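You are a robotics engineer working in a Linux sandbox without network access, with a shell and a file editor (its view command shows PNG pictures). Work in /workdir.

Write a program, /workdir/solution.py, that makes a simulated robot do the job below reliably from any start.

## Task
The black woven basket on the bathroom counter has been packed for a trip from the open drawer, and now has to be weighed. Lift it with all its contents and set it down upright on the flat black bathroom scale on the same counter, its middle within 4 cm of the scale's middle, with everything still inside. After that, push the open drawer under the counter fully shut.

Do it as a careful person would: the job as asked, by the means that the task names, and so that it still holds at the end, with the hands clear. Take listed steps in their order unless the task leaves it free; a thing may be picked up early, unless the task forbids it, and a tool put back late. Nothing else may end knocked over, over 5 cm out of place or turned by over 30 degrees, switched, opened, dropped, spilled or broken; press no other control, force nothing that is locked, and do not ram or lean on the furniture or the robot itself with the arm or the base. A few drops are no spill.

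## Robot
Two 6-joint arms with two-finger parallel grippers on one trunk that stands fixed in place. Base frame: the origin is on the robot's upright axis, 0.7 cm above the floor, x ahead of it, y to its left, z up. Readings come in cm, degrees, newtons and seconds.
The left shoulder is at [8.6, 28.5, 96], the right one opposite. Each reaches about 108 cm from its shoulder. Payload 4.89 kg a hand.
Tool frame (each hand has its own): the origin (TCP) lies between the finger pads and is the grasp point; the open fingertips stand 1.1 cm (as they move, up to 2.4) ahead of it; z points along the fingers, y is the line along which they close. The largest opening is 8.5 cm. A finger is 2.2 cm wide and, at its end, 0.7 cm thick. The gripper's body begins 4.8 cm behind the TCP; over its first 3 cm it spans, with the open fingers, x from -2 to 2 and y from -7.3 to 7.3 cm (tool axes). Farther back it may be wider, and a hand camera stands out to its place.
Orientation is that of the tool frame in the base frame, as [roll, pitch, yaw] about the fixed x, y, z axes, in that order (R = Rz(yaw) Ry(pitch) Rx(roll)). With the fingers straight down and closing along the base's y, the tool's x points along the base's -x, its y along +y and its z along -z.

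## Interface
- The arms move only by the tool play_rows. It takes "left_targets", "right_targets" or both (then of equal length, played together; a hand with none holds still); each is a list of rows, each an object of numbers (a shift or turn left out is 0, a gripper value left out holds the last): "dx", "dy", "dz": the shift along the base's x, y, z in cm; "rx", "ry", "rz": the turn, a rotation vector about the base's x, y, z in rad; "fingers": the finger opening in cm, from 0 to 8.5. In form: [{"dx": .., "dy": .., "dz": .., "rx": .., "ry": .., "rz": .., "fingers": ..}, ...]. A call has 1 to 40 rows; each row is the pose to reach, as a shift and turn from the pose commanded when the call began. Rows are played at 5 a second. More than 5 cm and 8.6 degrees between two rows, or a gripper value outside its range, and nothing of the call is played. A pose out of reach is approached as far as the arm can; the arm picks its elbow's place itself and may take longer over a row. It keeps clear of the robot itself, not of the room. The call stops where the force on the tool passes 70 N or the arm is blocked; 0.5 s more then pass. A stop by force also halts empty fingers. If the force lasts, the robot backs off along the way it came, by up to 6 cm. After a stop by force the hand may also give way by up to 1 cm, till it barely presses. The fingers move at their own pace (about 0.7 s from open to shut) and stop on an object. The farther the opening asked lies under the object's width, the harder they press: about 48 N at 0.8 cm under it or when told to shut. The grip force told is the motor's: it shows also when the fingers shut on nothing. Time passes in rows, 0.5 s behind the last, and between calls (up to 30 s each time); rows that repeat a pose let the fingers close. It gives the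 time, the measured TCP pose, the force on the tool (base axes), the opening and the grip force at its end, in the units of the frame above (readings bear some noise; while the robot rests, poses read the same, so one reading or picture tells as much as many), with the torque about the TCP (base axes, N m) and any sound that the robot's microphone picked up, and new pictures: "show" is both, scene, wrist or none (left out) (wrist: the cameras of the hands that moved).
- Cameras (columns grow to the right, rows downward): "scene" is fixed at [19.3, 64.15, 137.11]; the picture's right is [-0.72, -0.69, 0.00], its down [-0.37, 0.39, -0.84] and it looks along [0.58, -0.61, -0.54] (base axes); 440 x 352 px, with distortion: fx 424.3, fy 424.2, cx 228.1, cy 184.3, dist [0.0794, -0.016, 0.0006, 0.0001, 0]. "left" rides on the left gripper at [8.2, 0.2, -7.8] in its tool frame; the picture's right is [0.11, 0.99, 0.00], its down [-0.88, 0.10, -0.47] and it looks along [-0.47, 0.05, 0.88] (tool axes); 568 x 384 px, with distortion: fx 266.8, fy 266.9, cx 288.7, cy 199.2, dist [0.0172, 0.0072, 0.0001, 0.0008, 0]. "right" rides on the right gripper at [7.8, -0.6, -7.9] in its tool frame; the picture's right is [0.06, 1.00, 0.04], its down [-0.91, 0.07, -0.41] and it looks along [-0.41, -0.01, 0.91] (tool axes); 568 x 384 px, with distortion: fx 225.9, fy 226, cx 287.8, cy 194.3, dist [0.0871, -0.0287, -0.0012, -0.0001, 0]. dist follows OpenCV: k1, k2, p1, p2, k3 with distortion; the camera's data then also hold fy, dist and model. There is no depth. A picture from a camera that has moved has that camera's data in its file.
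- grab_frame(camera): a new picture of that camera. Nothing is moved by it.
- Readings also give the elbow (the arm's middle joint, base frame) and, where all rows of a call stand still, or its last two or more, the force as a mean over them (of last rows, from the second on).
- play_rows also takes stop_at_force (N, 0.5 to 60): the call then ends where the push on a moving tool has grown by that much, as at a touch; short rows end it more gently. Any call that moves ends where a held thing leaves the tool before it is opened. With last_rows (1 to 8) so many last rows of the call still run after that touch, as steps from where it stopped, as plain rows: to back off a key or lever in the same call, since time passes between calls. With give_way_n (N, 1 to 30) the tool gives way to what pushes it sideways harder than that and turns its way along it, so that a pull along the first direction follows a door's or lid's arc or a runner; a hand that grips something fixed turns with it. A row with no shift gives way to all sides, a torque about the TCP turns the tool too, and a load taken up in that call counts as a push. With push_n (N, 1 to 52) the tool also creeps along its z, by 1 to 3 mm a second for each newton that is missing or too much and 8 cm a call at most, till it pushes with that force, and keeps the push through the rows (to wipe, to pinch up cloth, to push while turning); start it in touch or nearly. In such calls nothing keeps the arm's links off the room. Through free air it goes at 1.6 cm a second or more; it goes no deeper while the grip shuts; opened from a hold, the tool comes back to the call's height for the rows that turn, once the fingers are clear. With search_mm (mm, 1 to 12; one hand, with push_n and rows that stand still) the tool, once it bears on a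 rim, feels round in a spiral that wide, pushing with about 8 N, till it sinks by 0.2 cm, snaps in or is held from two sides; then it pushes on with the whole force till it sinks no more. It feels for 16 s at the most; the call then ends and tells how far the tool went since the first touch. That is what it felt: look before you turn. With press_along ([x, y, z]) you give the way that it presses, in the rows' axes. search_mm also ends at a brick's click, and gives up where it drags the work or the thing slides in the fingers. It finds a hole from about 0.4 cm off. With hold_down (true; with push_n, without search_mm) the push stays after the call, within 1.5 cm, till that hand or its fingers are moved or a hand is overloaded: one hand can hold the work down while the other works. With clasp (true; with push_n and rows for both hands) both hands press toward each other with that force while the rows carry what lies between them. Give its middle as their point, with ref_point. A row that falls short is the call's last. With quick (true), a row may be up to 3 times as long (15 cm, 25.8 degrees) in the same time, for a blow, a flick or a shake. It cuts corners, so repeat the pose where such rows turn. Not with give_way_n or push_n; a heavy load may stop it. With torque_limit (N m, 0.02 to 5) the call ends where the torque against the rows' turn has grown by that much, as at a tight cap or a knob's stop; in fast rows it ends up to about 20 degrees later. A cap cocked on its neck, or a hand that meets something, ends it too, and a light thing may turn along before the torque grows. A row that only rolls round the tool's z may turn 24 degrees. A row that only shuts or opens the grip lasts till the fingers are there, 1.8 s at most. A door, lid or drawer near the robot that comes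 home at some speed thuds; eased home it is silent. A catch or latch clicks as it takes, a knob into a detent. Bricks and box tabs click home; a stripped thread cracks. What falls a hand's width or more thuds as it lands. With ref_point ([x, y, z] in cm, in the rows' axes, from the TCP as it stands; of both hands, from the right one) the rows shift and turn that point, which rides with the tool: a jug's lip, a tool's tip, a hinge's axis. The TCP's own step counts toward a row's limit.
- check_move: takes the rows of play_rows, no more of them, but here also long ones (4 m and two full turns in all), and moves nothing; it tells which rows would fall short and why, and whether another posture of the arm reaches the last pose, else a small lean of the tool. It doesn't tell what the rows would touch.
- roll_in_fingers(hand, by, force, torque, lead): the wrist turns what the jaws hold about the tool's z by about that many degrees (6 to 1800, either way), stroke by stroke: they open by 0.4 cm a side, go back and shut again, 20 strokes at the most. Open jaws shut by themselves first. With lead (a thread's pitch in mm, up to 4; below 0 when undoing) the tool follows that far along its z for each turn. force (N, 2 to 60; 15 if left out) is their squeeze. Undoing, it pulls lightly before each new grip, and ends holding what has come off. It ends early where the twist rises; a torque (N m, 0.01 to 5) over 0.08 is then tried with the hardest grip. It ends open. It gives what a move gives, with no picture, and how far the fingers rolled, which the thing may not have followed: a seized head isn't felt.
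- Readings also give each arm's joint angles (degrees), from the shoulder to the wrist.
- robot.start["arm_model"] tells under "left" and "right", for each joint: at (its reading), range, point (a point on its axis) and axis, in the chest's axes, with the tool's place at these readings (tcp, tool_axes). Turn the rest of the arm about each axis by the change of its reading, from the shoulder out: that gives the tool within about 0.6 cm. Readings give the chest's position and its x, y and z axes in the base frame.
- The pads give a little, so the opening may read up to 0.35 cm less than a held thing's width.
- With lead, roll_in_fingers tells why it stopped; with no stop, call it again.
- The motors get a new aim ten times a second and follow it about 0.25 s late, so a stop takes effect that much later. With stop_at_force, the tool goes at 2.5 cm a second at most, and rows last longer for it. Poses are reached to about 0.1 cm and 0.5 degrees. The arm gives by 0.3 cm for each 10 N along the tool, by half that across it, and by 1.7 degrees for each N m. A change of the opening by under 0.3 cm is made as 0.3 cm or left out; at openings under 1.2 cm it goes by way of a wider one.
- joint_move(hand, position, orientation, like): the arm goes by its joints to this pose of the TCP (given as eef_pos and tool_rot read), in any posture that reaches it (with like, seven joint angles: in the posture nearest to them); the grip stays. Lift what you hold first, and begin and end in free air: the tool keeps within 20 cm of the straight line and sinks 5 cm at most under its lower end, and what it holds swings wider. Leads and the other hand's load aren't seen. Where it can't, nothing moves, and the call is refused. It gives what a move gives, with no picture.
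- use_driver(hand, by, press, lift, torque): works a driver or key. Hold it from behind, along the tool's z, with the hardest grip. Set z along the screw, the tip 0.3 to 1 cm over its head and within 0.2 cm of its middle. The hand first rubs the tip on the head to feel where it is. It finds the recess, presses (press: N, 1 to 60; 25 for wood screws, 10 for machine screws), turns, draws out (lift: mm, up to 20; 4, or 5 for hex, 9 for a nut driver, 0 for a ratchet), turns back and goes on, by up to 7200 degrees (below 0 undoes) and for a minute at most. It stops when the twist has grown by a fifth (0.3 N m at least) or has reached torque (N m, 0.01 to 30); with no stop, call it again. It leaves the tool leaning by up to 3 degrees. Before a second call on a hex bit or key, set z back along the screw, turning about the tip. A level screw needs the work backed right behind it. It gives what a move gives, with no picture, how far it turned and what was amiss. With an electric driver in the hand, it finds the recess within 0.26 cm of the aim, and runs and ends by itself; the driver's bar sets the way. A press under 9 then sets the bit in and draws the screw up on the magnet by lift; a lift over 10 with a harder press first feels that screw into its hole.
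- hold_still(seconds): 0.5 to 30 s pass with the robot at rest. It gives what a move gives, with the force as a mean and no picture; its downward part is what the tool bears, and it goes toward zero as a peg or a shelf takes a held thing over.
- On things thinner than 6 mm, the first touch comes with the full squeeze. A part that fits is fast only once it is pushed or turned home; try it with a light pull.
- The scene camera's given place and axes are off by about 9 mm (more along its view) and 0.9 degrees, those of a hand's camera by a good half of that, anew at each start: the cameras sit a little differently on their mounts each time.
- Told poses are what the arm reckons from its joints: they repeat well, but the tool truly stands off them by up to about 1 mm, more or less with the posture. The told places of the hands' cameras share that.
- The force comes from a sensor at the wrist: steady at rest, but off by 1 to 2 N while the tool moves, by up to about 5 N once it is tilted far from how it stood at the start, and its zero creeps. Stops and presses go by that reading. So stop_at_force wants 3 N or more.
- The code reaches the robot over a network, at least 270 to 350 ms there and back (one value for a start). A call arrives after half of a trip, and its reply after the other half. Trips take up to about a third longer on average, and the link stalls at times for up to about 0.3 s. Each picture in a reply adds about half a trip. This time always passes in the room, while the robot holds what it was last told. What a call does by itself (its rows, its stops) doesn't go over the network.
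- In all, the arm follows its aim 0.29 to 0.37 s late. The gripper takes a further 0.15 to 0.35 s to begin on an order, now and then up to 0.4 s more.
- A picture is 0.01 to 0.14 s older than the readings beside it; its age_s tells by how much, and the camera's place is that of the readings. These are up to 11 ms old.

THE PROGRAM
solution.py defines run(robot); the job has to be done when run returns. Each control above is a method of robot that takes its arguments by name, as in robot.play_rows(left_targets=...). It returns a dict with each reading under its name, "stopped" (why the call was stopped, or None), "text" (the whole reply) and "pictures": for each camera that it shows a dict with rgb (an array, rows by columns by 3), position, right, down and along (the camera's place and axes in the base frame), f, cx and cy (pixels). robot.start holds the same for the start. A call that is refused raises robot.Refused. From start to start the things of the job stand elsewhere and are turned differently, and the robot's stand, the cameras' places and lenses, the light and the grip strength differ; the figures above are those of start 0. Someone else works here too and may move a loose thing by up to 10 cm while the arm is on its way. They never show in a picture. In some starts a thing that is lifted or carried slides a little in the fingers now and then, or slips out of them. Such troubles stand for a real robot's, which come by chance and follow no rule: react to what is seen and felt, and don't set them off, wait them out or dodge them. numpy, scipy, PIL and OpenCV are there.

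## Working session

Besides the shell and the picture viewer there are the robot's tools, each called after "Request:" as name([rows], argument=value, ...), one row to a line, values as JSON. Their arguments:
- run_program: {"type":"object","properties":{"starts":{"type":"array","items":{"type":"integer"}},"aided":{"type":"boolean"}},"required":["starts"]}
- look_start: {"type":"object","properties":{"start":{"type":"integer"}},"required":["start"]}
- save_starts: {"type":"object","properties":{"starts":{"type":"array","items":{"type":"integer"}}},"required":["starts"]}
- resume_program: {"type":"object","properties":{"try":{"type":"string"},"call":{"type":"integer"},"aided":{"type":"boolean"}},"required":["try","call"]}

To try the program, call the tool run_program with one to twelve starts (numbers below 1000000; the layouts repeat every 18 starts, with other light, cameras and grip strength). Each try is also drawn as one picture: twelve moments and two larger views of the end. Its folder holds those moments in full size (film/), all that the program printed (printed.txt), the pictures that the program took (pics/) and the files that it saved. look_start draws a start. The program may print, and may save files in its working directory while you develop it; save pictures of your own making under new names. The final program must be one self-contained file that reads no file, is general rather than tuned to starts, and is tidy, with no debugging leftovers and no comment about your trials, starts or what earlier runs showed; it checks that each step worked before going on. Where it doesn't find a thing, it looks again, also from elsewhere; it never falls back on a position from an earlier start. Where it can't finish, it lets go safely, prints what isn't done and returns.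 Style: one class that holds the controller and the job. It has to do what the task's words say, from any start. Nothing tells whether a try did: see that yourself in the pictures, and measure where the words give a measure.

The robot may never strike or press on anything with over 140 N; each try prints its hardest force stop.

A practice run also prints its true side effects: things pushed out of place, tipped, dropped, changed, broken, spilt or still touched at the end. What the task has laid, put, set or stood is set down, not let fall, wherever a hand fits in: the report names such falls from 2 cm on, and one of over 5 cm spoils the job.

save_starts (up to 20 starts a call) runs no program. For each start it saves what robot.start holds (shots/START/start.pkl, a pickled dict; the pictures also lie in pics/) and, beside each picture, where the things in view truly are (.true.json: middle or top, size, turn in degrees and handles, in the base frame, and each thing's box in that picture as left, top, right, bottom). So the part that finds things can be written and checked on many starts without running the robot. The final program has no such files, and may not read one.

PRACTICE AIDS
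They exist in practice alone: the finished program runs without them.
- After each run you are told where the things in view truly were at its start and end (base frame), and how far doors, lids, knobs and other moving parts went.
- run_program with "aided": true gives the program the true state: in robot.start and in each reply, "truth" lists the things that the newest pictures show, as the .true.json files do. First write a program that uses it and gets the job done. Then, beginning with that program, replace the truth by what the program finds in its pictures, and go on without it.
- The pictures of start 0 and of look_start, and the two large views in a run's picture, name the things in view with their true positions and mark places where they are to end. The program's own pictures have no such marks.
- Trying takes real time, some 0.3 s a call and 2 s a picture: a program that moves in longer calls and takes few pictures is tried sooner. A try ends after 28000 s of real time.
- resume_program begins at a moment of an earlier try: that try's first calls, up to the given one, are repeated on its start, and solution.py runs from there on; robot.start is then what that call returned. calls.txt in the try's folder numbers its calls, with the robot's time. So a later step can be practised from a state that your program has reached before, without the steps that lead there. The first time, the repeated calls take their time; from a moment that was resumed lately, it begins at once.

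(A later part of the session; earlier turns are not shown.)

```bash
cd /workdir && cat dev/main.py
```

```text
"""Sets the packed basket on the bathroom scale, then eases the open drawer shut.

Lengths are in cm, angles in degrees and forces in N. The pose of a thing is the array
(x, y, z of its underside, roll, pitch, yaw, size), where size scales its nominal shape.
Things are found by fitting the outlines of these shapes to the hand cameras' pictures.
"""
from itertools import product
from types import SimpleNamespace as Record

import cv2
import numpy as np
from scipy.spatial.transform import Rotation

Z, YAW, SIZE = 2, 5, 6
UP = np.array([0.0, 0.0, 1.0])


# Geometry

def turn(roll=0.0, pitch=0.0, yaw=0.0):
    return Rotation.from_euler("xyz", [roll, pitch, yaw], degrees=True).as_matrix()


def unit(vectors):
    return vectors / (np.linalg.norm(vectors, axis=-1, keepdims=True) + 1e-9)


def attitude(pose):
    return turn(*pose[3:6])


def placed(pose, points):
    """Points of a nominal shape, in the base frame."""
    return pose[:3] + pose[SIZE] * np.asarray(points) @ attitude(pose).T


def apart(a, b):
    """The distance between two poses or points, seen from above."""
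    return np.linalg.norm(a[:2] - b[:2])


def as_row(way, opening=None):
    """A shift and rotation vector, with a finger opening, as a row of a move."""
    row = dict(zip(("dx", "dy", "dz", "rx", "ry", "rz"), way.tolist()))
    return row if opening is None else {**row, "fingers": opening}


def rounded_box(width, length, height, corner, edge, dark, bulge=0.0, taper=0.0, holes=0.0, light=False):
    """A shape, as the middle lines of its top and bottom edges.

    edge is the radius of those edges and holes the size of the gaps in its wall. dark lists how
    far inside the outline a dark thing is surely dark; a light one has the dark behind it.
    """
    half = np.array([width, length]) / 2 - edge
    arcs = []
    for quarter, sign in enumerate([(1, 1), (-1, 1), (-1, -1), (1, -1)]):
        angle = np.linspace(quarter, quarter + 1, 12) * np.pi / 2
        arcs.append(sign * (half - corner) + corner * np.c_[np.cos(angle), np.sin(angle)])
    path = np.vstack(arcs + [arcs[0][:1]])
    along = np.r_[0, np.cumsum(np.linalg.norm(np.diff(path, axis=0), axis=1))]
    steps = np.linspace(0, along[-1], 120, endpoint=False)
    ring = np.stack([np.interp(steps, along, column) for column in path.T], axis=1)
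    ring -= bulge * ring / half * (ring / half)[:, ::-1] ** 2
    if light:
        ring = ring[::-1]
        shade = [ring * [0, 0.65] + [half[0] + depth, 0] for depth in dark]
    else:
        shade = [ring * (1 - depth / half) for depth in dark]

    def at(points, z):
        return np.c_[points, np.full(len(points), z)]

    return Record(width=width, height=height, edge=edge, holes=holes,
                  top=at(ring, height - edge), foot=at(ring * (1 - taper / half), min(height, 0.7)),
                  dark=at(np.vstack(shade), height - edge),
                  tangent=at(unit(np.roll(ring, -1, axis=0) - np.roll(ring, 1, axis=0)), 0))


def with_display(shape, width, length, x):
    """The shape with a light rectangle in its top added to the outline."""
    display = rounded_box(width, length, 0.0, corner=0.3, edge=0.0, dark=(1,), light=True)
    ring = display.top[::3] + (x, 0, shape.height)
    return Record(**{**vars(shape), "top": np.vstack([shape.top, ring]), "foot": np.vstack([shape.foot, ring]),
                     "tangent": np.vstack([shape.tangent, display.tangent[::3]])})


BASKET = rounded_box(22.0, 31.7, 13.1, corner=3.4, edge=0.65, dark=(0.3, 1), bulge=0.6, taper=3.0, holes=0.9)
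SCALE = with_display(rounded_box(29.2, 29.2, 2.3, corner=1.9, edge=0.3, dark=(1, 2, 3, 4), taper=0.2),
                     3.1, 6.6, x=-10.65)
DRAWER_TOP = rounded_box(1.8, 38.6, 0.0, corner=0.1, edge=0.0, dark=(1, 2, 3), light=True)

COUNTER_HEIGHT = 79.6                     # at size 1; only seeds the search
DRAWER_UNDER_COUNTER = 3.5                # from the counter's top down to the drawer front's
HANDLE = np.array([-3.7, 0.0, -12.0])     # from the middle of the drawer front's top
SHUT_BEHIND_EDGE = 4.2                    # from the counter's edge in to the shut front's middle
SCALE_AIM = np.array([0.8, 0.0, 2.3])     # on the scale's top, leaving its display free
GRIP_DEPTH = 3.9                          # of the TCP under a rim that lies against the palm
CLEARANCES = (1.0, 1.0, 1.3, 1.3, 1.6, 1.6, 2.0, 2.0, 2.0)    # under the carried basket, try by try
AREA_X, AREA_Y = np.arange(35.0, 130.0), np.arange(-75.0, 75.0)

FINGERS_DOWN = np.diag([-1.0, 1.0, -1.0])
LEFT_ACROSS = turn(yaw=90) @ FINGERS_DOWN
RIGHT_ACROSS = turn(yaw=-90) @ FINGERS_DOWN
LEFT_SURVEY = turn(-25, -10) @ LEFT_ACROSS
RIGHT_SURVEY = turn(25, -10) @ RIGHT_ACROSS
LEFT_INSPECT = turn(-28, -15) @ LEFT_ACROSS
RIGHT_WATCH = turn(55, -15) @ RIGHT_ACROSS
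WALL_LEAN = turn(pitch=-13)
WALL_GRIP = WALL_LEAN @ turn(roll=-18) @ LEFT_ACROSS


def beside_scale(scale, points):
    """How far points lie outside the scale's edge, seen from above."""
    return np.abs((points - scale[:3]) @ attitude(scale))[..., :2].max(axis=-1) - scale[SIZE] * SCALE.width / 2


def riding(basket, scale, level):
    """The basket as low as it can pass over a level with the scale on it, one end raised at its edge."""
    gaps = beside_scale(scale, placed(basket, BASKET.foot))
    ground = level + (SCALE.height * scale[SIZE] + 0.1) * np.clip((6 - gaps) / 3, 0, 1)
    rolls = np.linspace(-5, 5, 41)
    heights = np.max(ground - np.outer(np.tan(np.radians(rolls)), basket[SIZE] * BASKET.foot[:, 1]), axis=1)
    best = np.argmin(heights + 0.015 * rolls ** 2)
    return np.r_[basket[:2], heights[best], rolls[best], 0, basket[YAW:]]


# Vision

def make_view(picture):
    grey = cv2.GaussianBlur(picture["rgb"].astype(np.float32).mean(axis=2), (0, 0), 0.8)
    usable = np.zeros_like(grey)
    usable[4:-4, 4:-4] = 1
    return Record(position=np.array(picture["position"], float),
                  axes=np.array([picture["right"], picture["down"], picture["along"]], float),
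                  focal=np.array([picture["f"], picture.get("fy", picture["f"])]),
                  centre=np.array([picture["cx"], picture["cy"]]),
                  dist=picture.get("dist", [0.0] * 5), usable=usable,
                  light=np.log(grey / (np.percentile(grey, 90) + 1) + 0.15).astype(np.float32))


def project(view, points):
    local = (points - view.position) @ view.axes.T
    depth = np.maximum(local[..., 2], 1e-3)
    x, y = local[..., 0] / depth, local[..., 1] / depth
    r2 = np.minimum(x * x + y * y, 2.5)
    k1, k2, p1, p2, k3 = view.dist
    gain = 1 + r2 * (k1 + r2 * (k2 + r2 * k3)) + 2 * np.clip(p1 * y + p2 * x, -0.1, 0.1)
    pixels = np.stack([x * gain + p2 * r2, y * gain + p1 * r2], axis=-1) * view.focal + view.centre
    return np.clip(pixels, -20000, 20000)


def sample(image, pixels):
    grid = pixels.astype(np.float32).reshape(-1, pixels.shape[-2], 2)
    return cv2.remap(image, grid, None, cv2.INTER_LINEAR).reshape(pixels.shape[:-1])


def brightness(light):
    """From 0 for a black thing to 1 for the counter."""
    return np.clip((light + 0.6) / 0.4, 0, 1)


def hide(view, points, margin=12):
    """The view without the pixels that the convex body round these points covers."""
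    points = points[(points - view.position) @ view.axes[2] > 0.5]
    usable = view.usable.copy()
    if len(points) > 2:
        hull = cv2.convexHull(project(view, points).astype(np.int32))
        cv2.fillConvexPoly(usable, hull, 0)
        cv2.polylines(usable, [hull], True, 0, 2 * margin)
    return Record(**{**vars(view), "usable": usable})


def hide_basket(views, basket):
    return [hide(view, placed(basket, np.vstack([BASKET.top, BASKET.foot]))) for view in views]


def finger_parts(opening):
    """Corner points, in the tool frame, of the convex parts of the two fingers."""
    gap, tip = opening / 2, 2.4 - 1.3 * (opening / 8.5) ** 2
    pad = [(gap, tip), (gap + 0.8, tip), (gap, tip - 4), (gap + 1.5, tip - 4)]
    links = [(gap, tip - 3.6), (gap + 2.4, tip - 3.6), (gap + 3.4, tip - 6), (6, -7.5), (0.5, -7.5)]
    return [np.array([(x, side * y, z) for x in (-half, half) for y, z in part])
            for side in (-1, 1) for part, half in ((pad, 1.1), (links, 2.0))]


def without_holes(view, shape, height):
    """The view without light specks as small as the gaps in the shape's wall."""
    distance = max(view.position[Z] - height - shape.height / 2, 15.0)
    radius = int(round(view.focal[0] * shape.holes / distance / 2))
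    disc = cv2.getStructuringElement(cv2.MORPH_ELLIPSE, (2 * radius + 1, 2 * radius + 1))
    return Record(**{**vars(view), "light": cv2.morphologyEx(view.light, cv2.MORPH_OPEN, disc)})


def outline(view, shape, pose):
    """The shape's silhouette in a view: pixels, and normals that point from dark to light."""
    top, foot = placed(pose, shape.top), placed(pose, shape.foot)
    tangent = shape.tangent @ attitude(pose).T
    wall_seen = np.sum(np.cross(tangent, top - foot) * (view.position - top), axis=1) > 0
    points = np.where(wall_seen[:, None], foot, top)
    points += shape.edge * pose[SIZE] * unit(np.cross(tangent, view.position - points))
    pixels = project(view, points)
    along = unit(project(view, points + 0.1 * tangent) - pixels)
    return pixels, along[:, ::-1] * [-1, 1]


def find_edges(view, pixels, normals, window):
    """Offset and contrast of the dark-to-light step near each pixel, and whether it is in sight."""
    reach = int(np.ceil(2 * window))
    offsets = np.arange(-reach - 3, reach + 3.5, 0.5)
    profile = sample(view.light, pixels[:, None] + offsets[:, None] * normals[:, None])
    step = (profile[:, 8:-4] + profile[:, 10:-2] + profile[:, 12:]
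            - profile[:, 4:-8] - profile[:, 2:-10] - profile[:, :-12]) / 3
    offsets = offsets[6:-6]
    peak = (step >= np.roll(step, 1, axis=1)) & (step >= np.roll(step, -1, axis=1))
    peak[:, [0, -1]] = False
    step = np.where(peak, np.clip(step, 0, 0.6), 0)
    best = np.argmax(step * np.exp(-0.5 * (offsets / window) ** 2), axis=1)
    contrast = step[np.arange(len(best)), best]
    offset = np.where(contrast > 0, offsets[best], 0)
    usable = np.minimum(sample(view.usable, pixels), sample(view.usable, pixels + offset[:, None] * normals))
    return offset, contrast, usable > 0.99


def fit(views, shape, guess, spread):
    """Moves a pose till the outline lies on the views' edges. spread is the guess's uncertainty."""
    pose, spread = guess.copy(), np.array(spread, float)
    for window in (9, 7, 5, 4, 3, 2.5, 2, 2):
        rows, wanted = [np.eye(len(pose))], [(guess - pose) / spread]
        for view in views:
            pixels, normals = outline(view, shape, pose)
            offset, contrast, seen = find_edges(view, pixels, normals, window)
            weight = 0.3 * seen * np.sqrt(np.clip(contrast / 0.3 - 0.2, 0, 1)) / (1 + (offset / window) ** 2)
            slopes = [np.sum((outline(view, shape, pose + nudge)[0] - pixels) * normals, axis=1) / 1e-3
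                      for nudge in 1e-3 * np.diag(spread)]
            rows.append(np.transpose(slopes) * weight[:, None])
            wanted.append(offset * weight)
        pose += spread * np.linalg.lstsq(np.vstack(rows), np.concatenate(wanted), rcond=None)[0]
    return pose


def judge(views, shape, pose, darkness):
    """How much of the outline is in sight, the share of that which lies on edges, and a score."""
    in_sight = hits = score = 0.0
    for view in views:
        offset, contrast, seen = find_edges(view, *outline(view, shape, pose), 3)
        hit = seen * np.exp(-0.5 * (offset / 4) ** 2)
        shade = project(view, placed(pose, shape.dark))
        in_sight += np.mean(seen)
        hits += np.mean(hit * (contrast > 0.15))
        score += np.mean(hit * contrast / 0.6 - 0.25 * seen)
        score -= darkness * np.mean(brightness(sample(view.light, shade)) * sample(view.usable, shade))
    return Record(pose=pose, in_sight=in_sight / len(views), share=hits / max(in_sight, 1e-6), score=score)


def plan_maps(views, height):
    """The views laid on a level plane: brightness steps along x and y, coverage and brightness."""
    x, y = np.meshgrid(AREA_X, AREA_Y)
    plane = np.stack([x, y, np.full_like(x, height)], axis=-1)
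    maps = np.zeros((4,) + x.shape, np.float32)
    for view in views:
        pixels = project(view, plane)
        light = cv2.GaussianBlur(sample(cv2.blur(view.light, (5, 5)), pixels), (0, 0), 0.6)
        seen = cv2.erode(sample(view.usable, pixels), np.ones((3, 3))) > 0.99
        dy, dx = np.gradient(light)
        strength = np.hypot(dx, dy) + 0.2
        maps += np.array([dx / strength, dy / strength, np.ones_like(dx), brightness(light)]) * seen
    return maps


def search(views, shape, levels, darkness):
    """The best rough poses of a shape anywhere in reach, for pairs of height and size."""
    found = []
    for height, size in levels:
        maps = plan_maps(views, height + size * shape.top[0, Z])
        for yaw in range(-44, 45, 4):
            rotation = turn(yaw=yaw)
            normals = np.cross(shape.tangent, UP) @ rotation.T
            terms = [(shape.top, normals[:, 0]), (shape.top, normals[:, 1]), (shape.top, -0.15),
                     (shape.dark, -0.6 * darkness * len(shape.top) / len(shape.dark))]
            score = 0
            for image, (points, weight) in zip(maps, terms):
                cells = np.rint(size * points @ rotation.T).astype(int) + 27
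                kernel = np.zeros((55, 55), np.float32)
                np.add.at(kernel, (cells[:, 1], cells[:, 0]), weight)
                score = score + cv2.filter2D(image, -1, kernel, borderType=cv2.BORDER_CONSTANT)
            row, column = np.unravel_index(np.argmax(score), score.shape)
            found.append((score[row, column], np.array([AREA_X[column], AREA_Y[row], height, 0, 0, yaw, size])))
    return [pose for _, pose in sorted(found, key=lambda item: -item[0])[:5]]


def locate(views, shape, levels, guesses=(), share=0.7, in_sight=0.45, darkness=1.0, tilt=0.1, resize=0.003):
    """The pose of a shape in the views, or None if they don't bear one out."""
    views = [without_holes(view, shape, np.mean(levels, axis=0)[0]) for view in views]
    spread = [10, 10, 1 + COUNTER_HEIGHT * resize, tilt, tilt, 10, resize]
    found = [judge(views, shape, fit(views, shape, guess, spread), darkness)
             for guess in [*guesses, *search(views, shape, levels, darkness)]]
    best = max(found, key=lambda item: item.score)
    return best.pose if best.share >= share and best.in_sight >= in_sight and best.score > 0 else None


def drawer_opening(views, drawer):
    """How far the drawer stands open, from the distance between its front and the counter's edge."""
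    offsets = np.arange(2.0, 30.0, 0.2)
    x, y = np.meshgrid(offsets, np.linspace(-30, 30, 61))
    plane = placed(drawer, np.stack([x, y, np.full_like(x, 1.0)], axis=-1))
    score = 0
    for view in views:
        pixels = project(view, plane)
        light, usable = sample(view.light, pixels), sample(view.usable, pixels)
< truncated lines 311-322 >
... None
        self.scale = None
        self.drawer = None
        self.watched = None       # the basket's pose as the right camera last saw it
        self.in_hand = None       # the held basket's place in the tool frame
        self.empty_force = None   # the force read with nothing in the hand
        self.let_go = None        # the way out of the present hold

    # Controller

    def position(self, hand="left"):
        return np.array(self.state[hand + "_eef_pos"], float)

    def rotation(self, hand="left"):
        return turn(*self.state[hand + "_tool_rot"])

    def force(self):
        return np.array(self.state["left_contact_force"], float)

    def opening(self):
        return self.state["left_opening"]

    def way_to(self, position, rotation, hand="left"):
        """The shift and the rotation vector that lead to a pose; None leaves a part of it as it is."""
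        shift = np.zeros(3) if position is None else position - self.position(hand)
        change = np.eye(3) if rotation is None else rotation @ self.rotation(hand).T
        return np.r_[shift, Rotation.from_matrix(change).as_rotvec()]

    def can_reach(self, *poses):
        rows = [as_row(self.way_to(position, rotation)) for position, rotation in poses]
        return "left hand would fall short" not in self.robot.check_move(left_targets=rows)

    def move_hands(self, goals, step=4.5, rest=1, **options):
        """Takes each hand straight to its (position, rotation, opening); tells whether it was stopped."""
        ways = {hand: self.way_to(position, rotation, hand) for hand, (position, rotation, _) in goals.items()}
        steps = [max(np.linalg.norm(way[:3]) / step, np.degrees(np.linalg.norm(way[3:])) / 8) for way in ways.values()]
        count = int(np.clip(np.ceil(max(steps)), 1, 40 - rest))
        for hand, (_, _, opening) in goals.items():
            options[hand + "_targets"] = [as_row(ways[hand] * min(row / count, 1), opening)
                                          for row in range(1, count + rest + 1)]
        self.state.update(self.robot.play_rows(**options))
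        return bool(self.state["stopped"])

    def move(self, position=None, rotation=None, opening=None, **options):
        return self.move_hands({"left": (position, rotation, opening)}, **options)

    def travel(self, **goals):
        """A move through free air."""
        if self.move_hands(goals):
            raise RuntimeError("a move through free air was " + self.state["stopped"])

    def reach(self, position, rotation, opening):
        """A move of the left hand through free air that has to arrive."""
        self.travel(left=(position, rotation, opening))
        missing = self.way_to(position, rotation)
        if np.linalg.norm(missing[:3]) > 1.5 or np.degrees(np.linalg.norm(missing[3:])) > 5:
            raise RuntimeError("the work is out of the arm's reach")

    def look(self, hand):
        """A new view from a hand's camera, with both grippers masked out."""
        view = make_view(self.robot.grab_frame(camera=hand)["pictures"][hand])
        for other in ("left", "right"):
            parts = finger_parts(self.state[other + "_opening"])
            if other != hand:
                parts += [np.array(list(product((-4, 10), (-4, 4), (-12, -6)))),
                          np.array(list(product((-5, 5), (-5, 5), (-30, -12))))]
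            for part in parts:
                view = hide(view, self.position(other) + part @ self.rotation(other).T)
        return view

    # Finding the basket and the scale

    def survey(self):
        """Finds the counter's height, the basket and the scale, from two places with each camera."""
        self.travel(**{hand: (np.r_[min(self.position(hand)[0], 60), self.position(hand)[1], 123], None, 8.5)
                       for hand in ("left", "right")})
        levels = [(COUNTER_HEIGHT * size, size) for size in np.arange(0.88, 1.16, 0.015)]
        for offset in np.array([(0, 0, 0), (-6, 12, 5), (-6, -12, 5), (4, 0, 2)]):
            left, right = [], []
            for side in (0, 18):
                self.travel(left=(offset + (78, 18 + side, 122), LEFT_SURVEY, None),
                            right=(offset + (76, -35 + side, 124), RIGHT_SURVEY, None))
                left.append(self.look("left"))
                right.append(self.look("right"))
            self.basket = locate(right, BASKET, levels, resize=0.03)
            if self.basket is None:
                continue
            self.counter = self.basket[Z]
            self.scale = locate(hide_basket(left, self.basket), SCALE, [self.basket[[Z, SIZE]]], darkness=0.3)
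            if self.scale is not None:
                return
        raise RuntimeError("the basket was not found" if self.basket is None else "the scale was not found")

    def watch_post(self):
        """Where the right camera sees the basket and what it stands on, clear of the left hand."""
        return placed(self.basket, BASKET.height * UP) + (-8, -31, 22), RIGHT_WATCH, None

    def basket_levels(self):
        size = self.basket[SIZE]
        return [(self.counter + part * SCALE.height * size, size) for part in (0, 0.5, 1)]

    def clear_of_scale(self):
        return beside_scale(self.scale, placed(self.basket, BASKET.foot)).min() > 1

    def basket_tilt(self):
        """How unsure it is that the basket stands level: it may lean on the scale's edge."""
        return 0.1 if self.clear_of_scale() or beside_scale(self.scale, self.basket[:3]) < -4 else 4.0

    def watch_basket(self, guess):
        """The basket's pose in the right camera, or the guess if it is hidden from there."""
        seen = locate([self.look("right")], BASKET, [guess[[Z, SIZE]]], [guess], share=0.55, tilt=self.basket_tilt())
        return guess if seen is None else seen

    def inspect_basket(self):
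        """Measures the basket from above with the working hand's camera."""
        rim = placed(self.basket, BASKET.height * UP)
        for offset in ((-9, 6, 21), (-5, 10, 28), (-14, 0, 28), (-10, 20, 28)):
            self.travel(left=(rim + offset, LEFT_INSPECT, 8.5), right=self.watch_post())
            self.watched = self.watch_basket(self.basket)
            basket = locate([self.look("left")], BASKET, self.basket_levels(), share=0.6, tilt=self.basket_tilt())
            if basket is None:
                continue
            centred = apart(basket, rim) < 4
            self.basket, rim = basket, placed(basket, BASKET.height * UP)
            if centred:
                return
        raise RuntimeError("the basket was lost from sight")

    def basket_has_moved(self):
        return apart(self.watch_basket(self.watched), self.watched) > 2

    def inspect_scale(self):
        """Measures the scale anew by what shows of it beside the basket."""
        for offset in ((-20, 20, 36), (-26, 8, 40), (-14, 32, 40)):
            self.travel(left=(self.scale[:3] + offset, LEFT_INSPECT, None))
            views = hide_basket([self.look("left"), self.look("right")], self.basket)
            scale = locate(views, SCALE, [self.scale[[Z, SIZE]]], [self.scale], share=0.55, in_sight=0.2)
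            if scale is not None:
                self.scale = scale
                return
        raise RuntimeError("the scale was lost from sight")

    # Weighing

    def grip_basket(self):
        """Pinches the middle of the near wall, deep, with the rim against the palm."""
        rotation = attitude(self.basket)
        rim = placed(self.basket, (0.5 - BASKET.width / 2, -0.5, BASKET.height))
        wall = rotation @ WALL_LEAN @ UP
        self.reach(rim + 7 * wall, rotation @ WALL_GRIP, 5)
        if self.basket_has_moved():
            return False
        self.empty_force = self.force()
        self.let_go = self.release_basket
        if self.move(rim - 0.5 * wall, step=0.5, stop_at_force=4):
            return False
        self.move(opening=2.6)
        touched = self.move(rim - (GRIP_DEPTH + 2.6) * wall, step=0.3, stop_at_force=5)
        depth = (rim - self.position()) @ wall
        if not touched or depth < GRIP_DEPTH - 1.8 or self.basket_has_moved():
            return False
        self.move(self.position() + 0.1 * wall, opening=0, rest=4)
        self.in_hand = self.rotation().T @ (self.basket[:3] - rim + GRIP_DEPTH * wall)
        return 0.4 < self.opening() < 1.05

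    def follow_hand(self):
        rotation = Rotation.from_matrix(self.rotation() @ WALL_GRIP.T)
        self.basket = np.r_[self.position() + self.rotation() @ self.in_hand,
                            rotation.as_euler("xyz", degrees=True), self.basket[SIZE]]

    def hand_for(self, basket):
        rotation = attitude(basket) @ WALL_GRIP
        return basket[:3] - rotation @ self.in_hand, rotation

    def carry_to_scale(self, clearance):
        """Lifts the basket and carries it low, so that it can't fall far; any touch ends the way early."""
        self.follow_hand()
        if self.clear_of_scale():
            self.counter = self.basket[Z]
        goal = self.basket.copy()
        goal[:2] = placed(self.scale, SCALE_AIM)[:2]
        goal[YAW] += np.clip(self.scale[YAW] - goal[YAW], -25, 25)
        stations = np.linspace(self.basket, goal, int(np.clip(2 * apart(self.basket, goal), 12, 39)))
        way = [self.hand_for(riding(station, self.scale, self.counter + clearance)) for station in stations]
        self.let_go = self.set_down_basket
        stopped = self.move(*way[0], step=0.2)
        if not stopped and self.opening() < 1.3 and self.empty_force[Z] - self.force()[Z] > 2.5:
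            rows = [as_row(self.way_to(*pose)) for pose in way[1:] + way[-1:]]
            self.state.update(self.robot.play_rows(left_targets=rows, stop_at_force=4))

    def set_down_basket(self):
        if self.opening() > 0.3:
            self.move(self.position() - 7 * UP, step=0.25, stop_at_force=4)
            self.move(self.position() - 0.25 * UP)
        self.follow_hand()
        self.release_basket()

    def release_basket(self):
        self.let_go = None
        if self.opening() < 2.3:
            self.move(opening=2.6)
        self.move(self.position() + 11 * attitude(self.basket) @ WALL_LEAN @ UP, step=1, stop_at_force=6)

    def weigh_basket(self):
        self.survey()
        self.inspect_basket()
        for clearance in CLEARANCES:
            if self.grip_basket():
                self.carry_to_scale(clearance)
            if self.let_go:
                self.let_go()
            self.inspect_basket()
            self.inspect_scale()
            if apart(self.basket, placed(self.scale, SCALE_AIM)) < 2.2:
                return
        raise RuntimeError("the basket could not be brought to the scale's middle")

    # The drawer

    def view_drawer(self, place):
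        views = []
        for offset, pitch in (((2, 0, 32), 15), ((-15, 0, 27), -3)):
            self.travel(left=(place + offset, turn(pitch=pitch) @ FINGERS_DOWN, 8.5),
                        right=(np.array([55, -45, 124]), RIGHT_SURVEY, None))
            views.append(self.look("left"))
        return views

    def find_drawer(self):
        """The pose of the open drawer's front, and how far it stands open."""
        size = self.basket[SIZE]
        level = self.counter - DRAWER_UNDER_COUNTER * size
        for offset in ((-25, -5), (-30, -25), (-30, 15), (-38, -5)):
            place = np.r_[self.scale[:2] + offset, level]
            for _ in range(3):
                views = self.view_drawer(place)
                drawer = locate(views, DRAWER_TOP, [(level, size)])
                if drawer is None:
                    break
                if apart(drawer, place) < 6:
                    return drawer, drawer_opening(views, drawer)
                place = drawer[:3]
        raise RuntimeError("the open drawer was not found")

    def before_drawer(self):
        """Where the hand hangs in free air in front of the open drawer."""
        rotation = attitude(self.drawer)
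        return placed(self.drawer, HANDLE) + rotation @ (-11, 0, 8), rotation @ LEFT_ACROSS, 4.5

    def grip_handle(self):
        """Takes the handle's bar across, with the hand as level as the room before the robot allows."""
        rotation, handle = attitude(self.drawer), placed(self.drawer, HANDLE)
        self.reach(*self.before_drawer())
        for pitch in (65, 55, 47, 40):
            grip = rotation @ turn(pitch=-pitch) @ LEFT_ACROSS
            if self.can_reach((handle - 5.5 * grip[:, Z], grip), (handle, grip), (handle + 12 * rotation[:, 0], grip)):
                break
        self.reach(handle - 4.5 * grip[:, Z], grip, None)
        self.empty_force = self.force()
        self.let_go = self.release_handle
        self.move(handle + 0.3 * grip[:, Z], step=0.4, stop_at_force=6)
        for opening in (3.2, 2.2, 1.4, 0):
            self.move(opening=opening, rest=3, give_way_n=3)
        return 0.5 < self.opening() < 1.6

    def release_handle(self):
        self.let_go = None
        self.move(opening=3.5, rest=3, give_way_n=6)
        self.move(self.position() - 4.5 * self.rotation()[:, Z], step=0.5, stop_at_force=8)
        self.move(*self.before_drawer(), step=3)

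    def push_drawer(self, way):
        """Pushes by the handle, holding the drawer back as its catch draws it in, till it is home."""
        inward = turn(yaw=self.drawer[YAW])[:, 0]
        home = placed(self.drawer, HANDLE) @ inward + way
        limits = [15, 35, 55]
        for _ in range(20):
            before = self.position()
            left = home - before @ inward
            length, step = (left - 3.5, 0.4) if left > 4.5 else (3.5, 0.1)
            stopped = self.move(before + length * inward, step=step, rest=2, stop_at_force=limits[0])
            drawn_in = (self.force() - self.empty_force) @ inward > 4
            if stopped and not drawn_in and (self.position() - before) @ inward < 0.15:
                if left < 1.5:
                    return True
                limits.pop(0)
            if not limits or left < -6:
                break
        return False

    def shut_drawer(self):
        for _ in range(3):
            self.drawer, way = self.find_drawer()
            home = self.grip_handle() and self.push_drawer(way)
            self.release_handle()
            if home:
                return
        raise RuntimeError("the drawer would not go home")

    def run(self):
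        steps = [("the basket is not on the scale", self.weigh_basket), ("the drawer is not shut", self.shut_drawer)]
        try:
            while steps:
                steps[0][1]()
                steps.pop(0)
            print("The basket stands on the scale and the drawer is shut.")
        except (RuntimeError, self.robot.Refused) as trouble:
            print(f"Not done: {' and '.join(text for text, _ in steps)} ({trouble}).")
            if self.let_go:
                self.let_go()


def run(robot):
    Job(robot).run()
```

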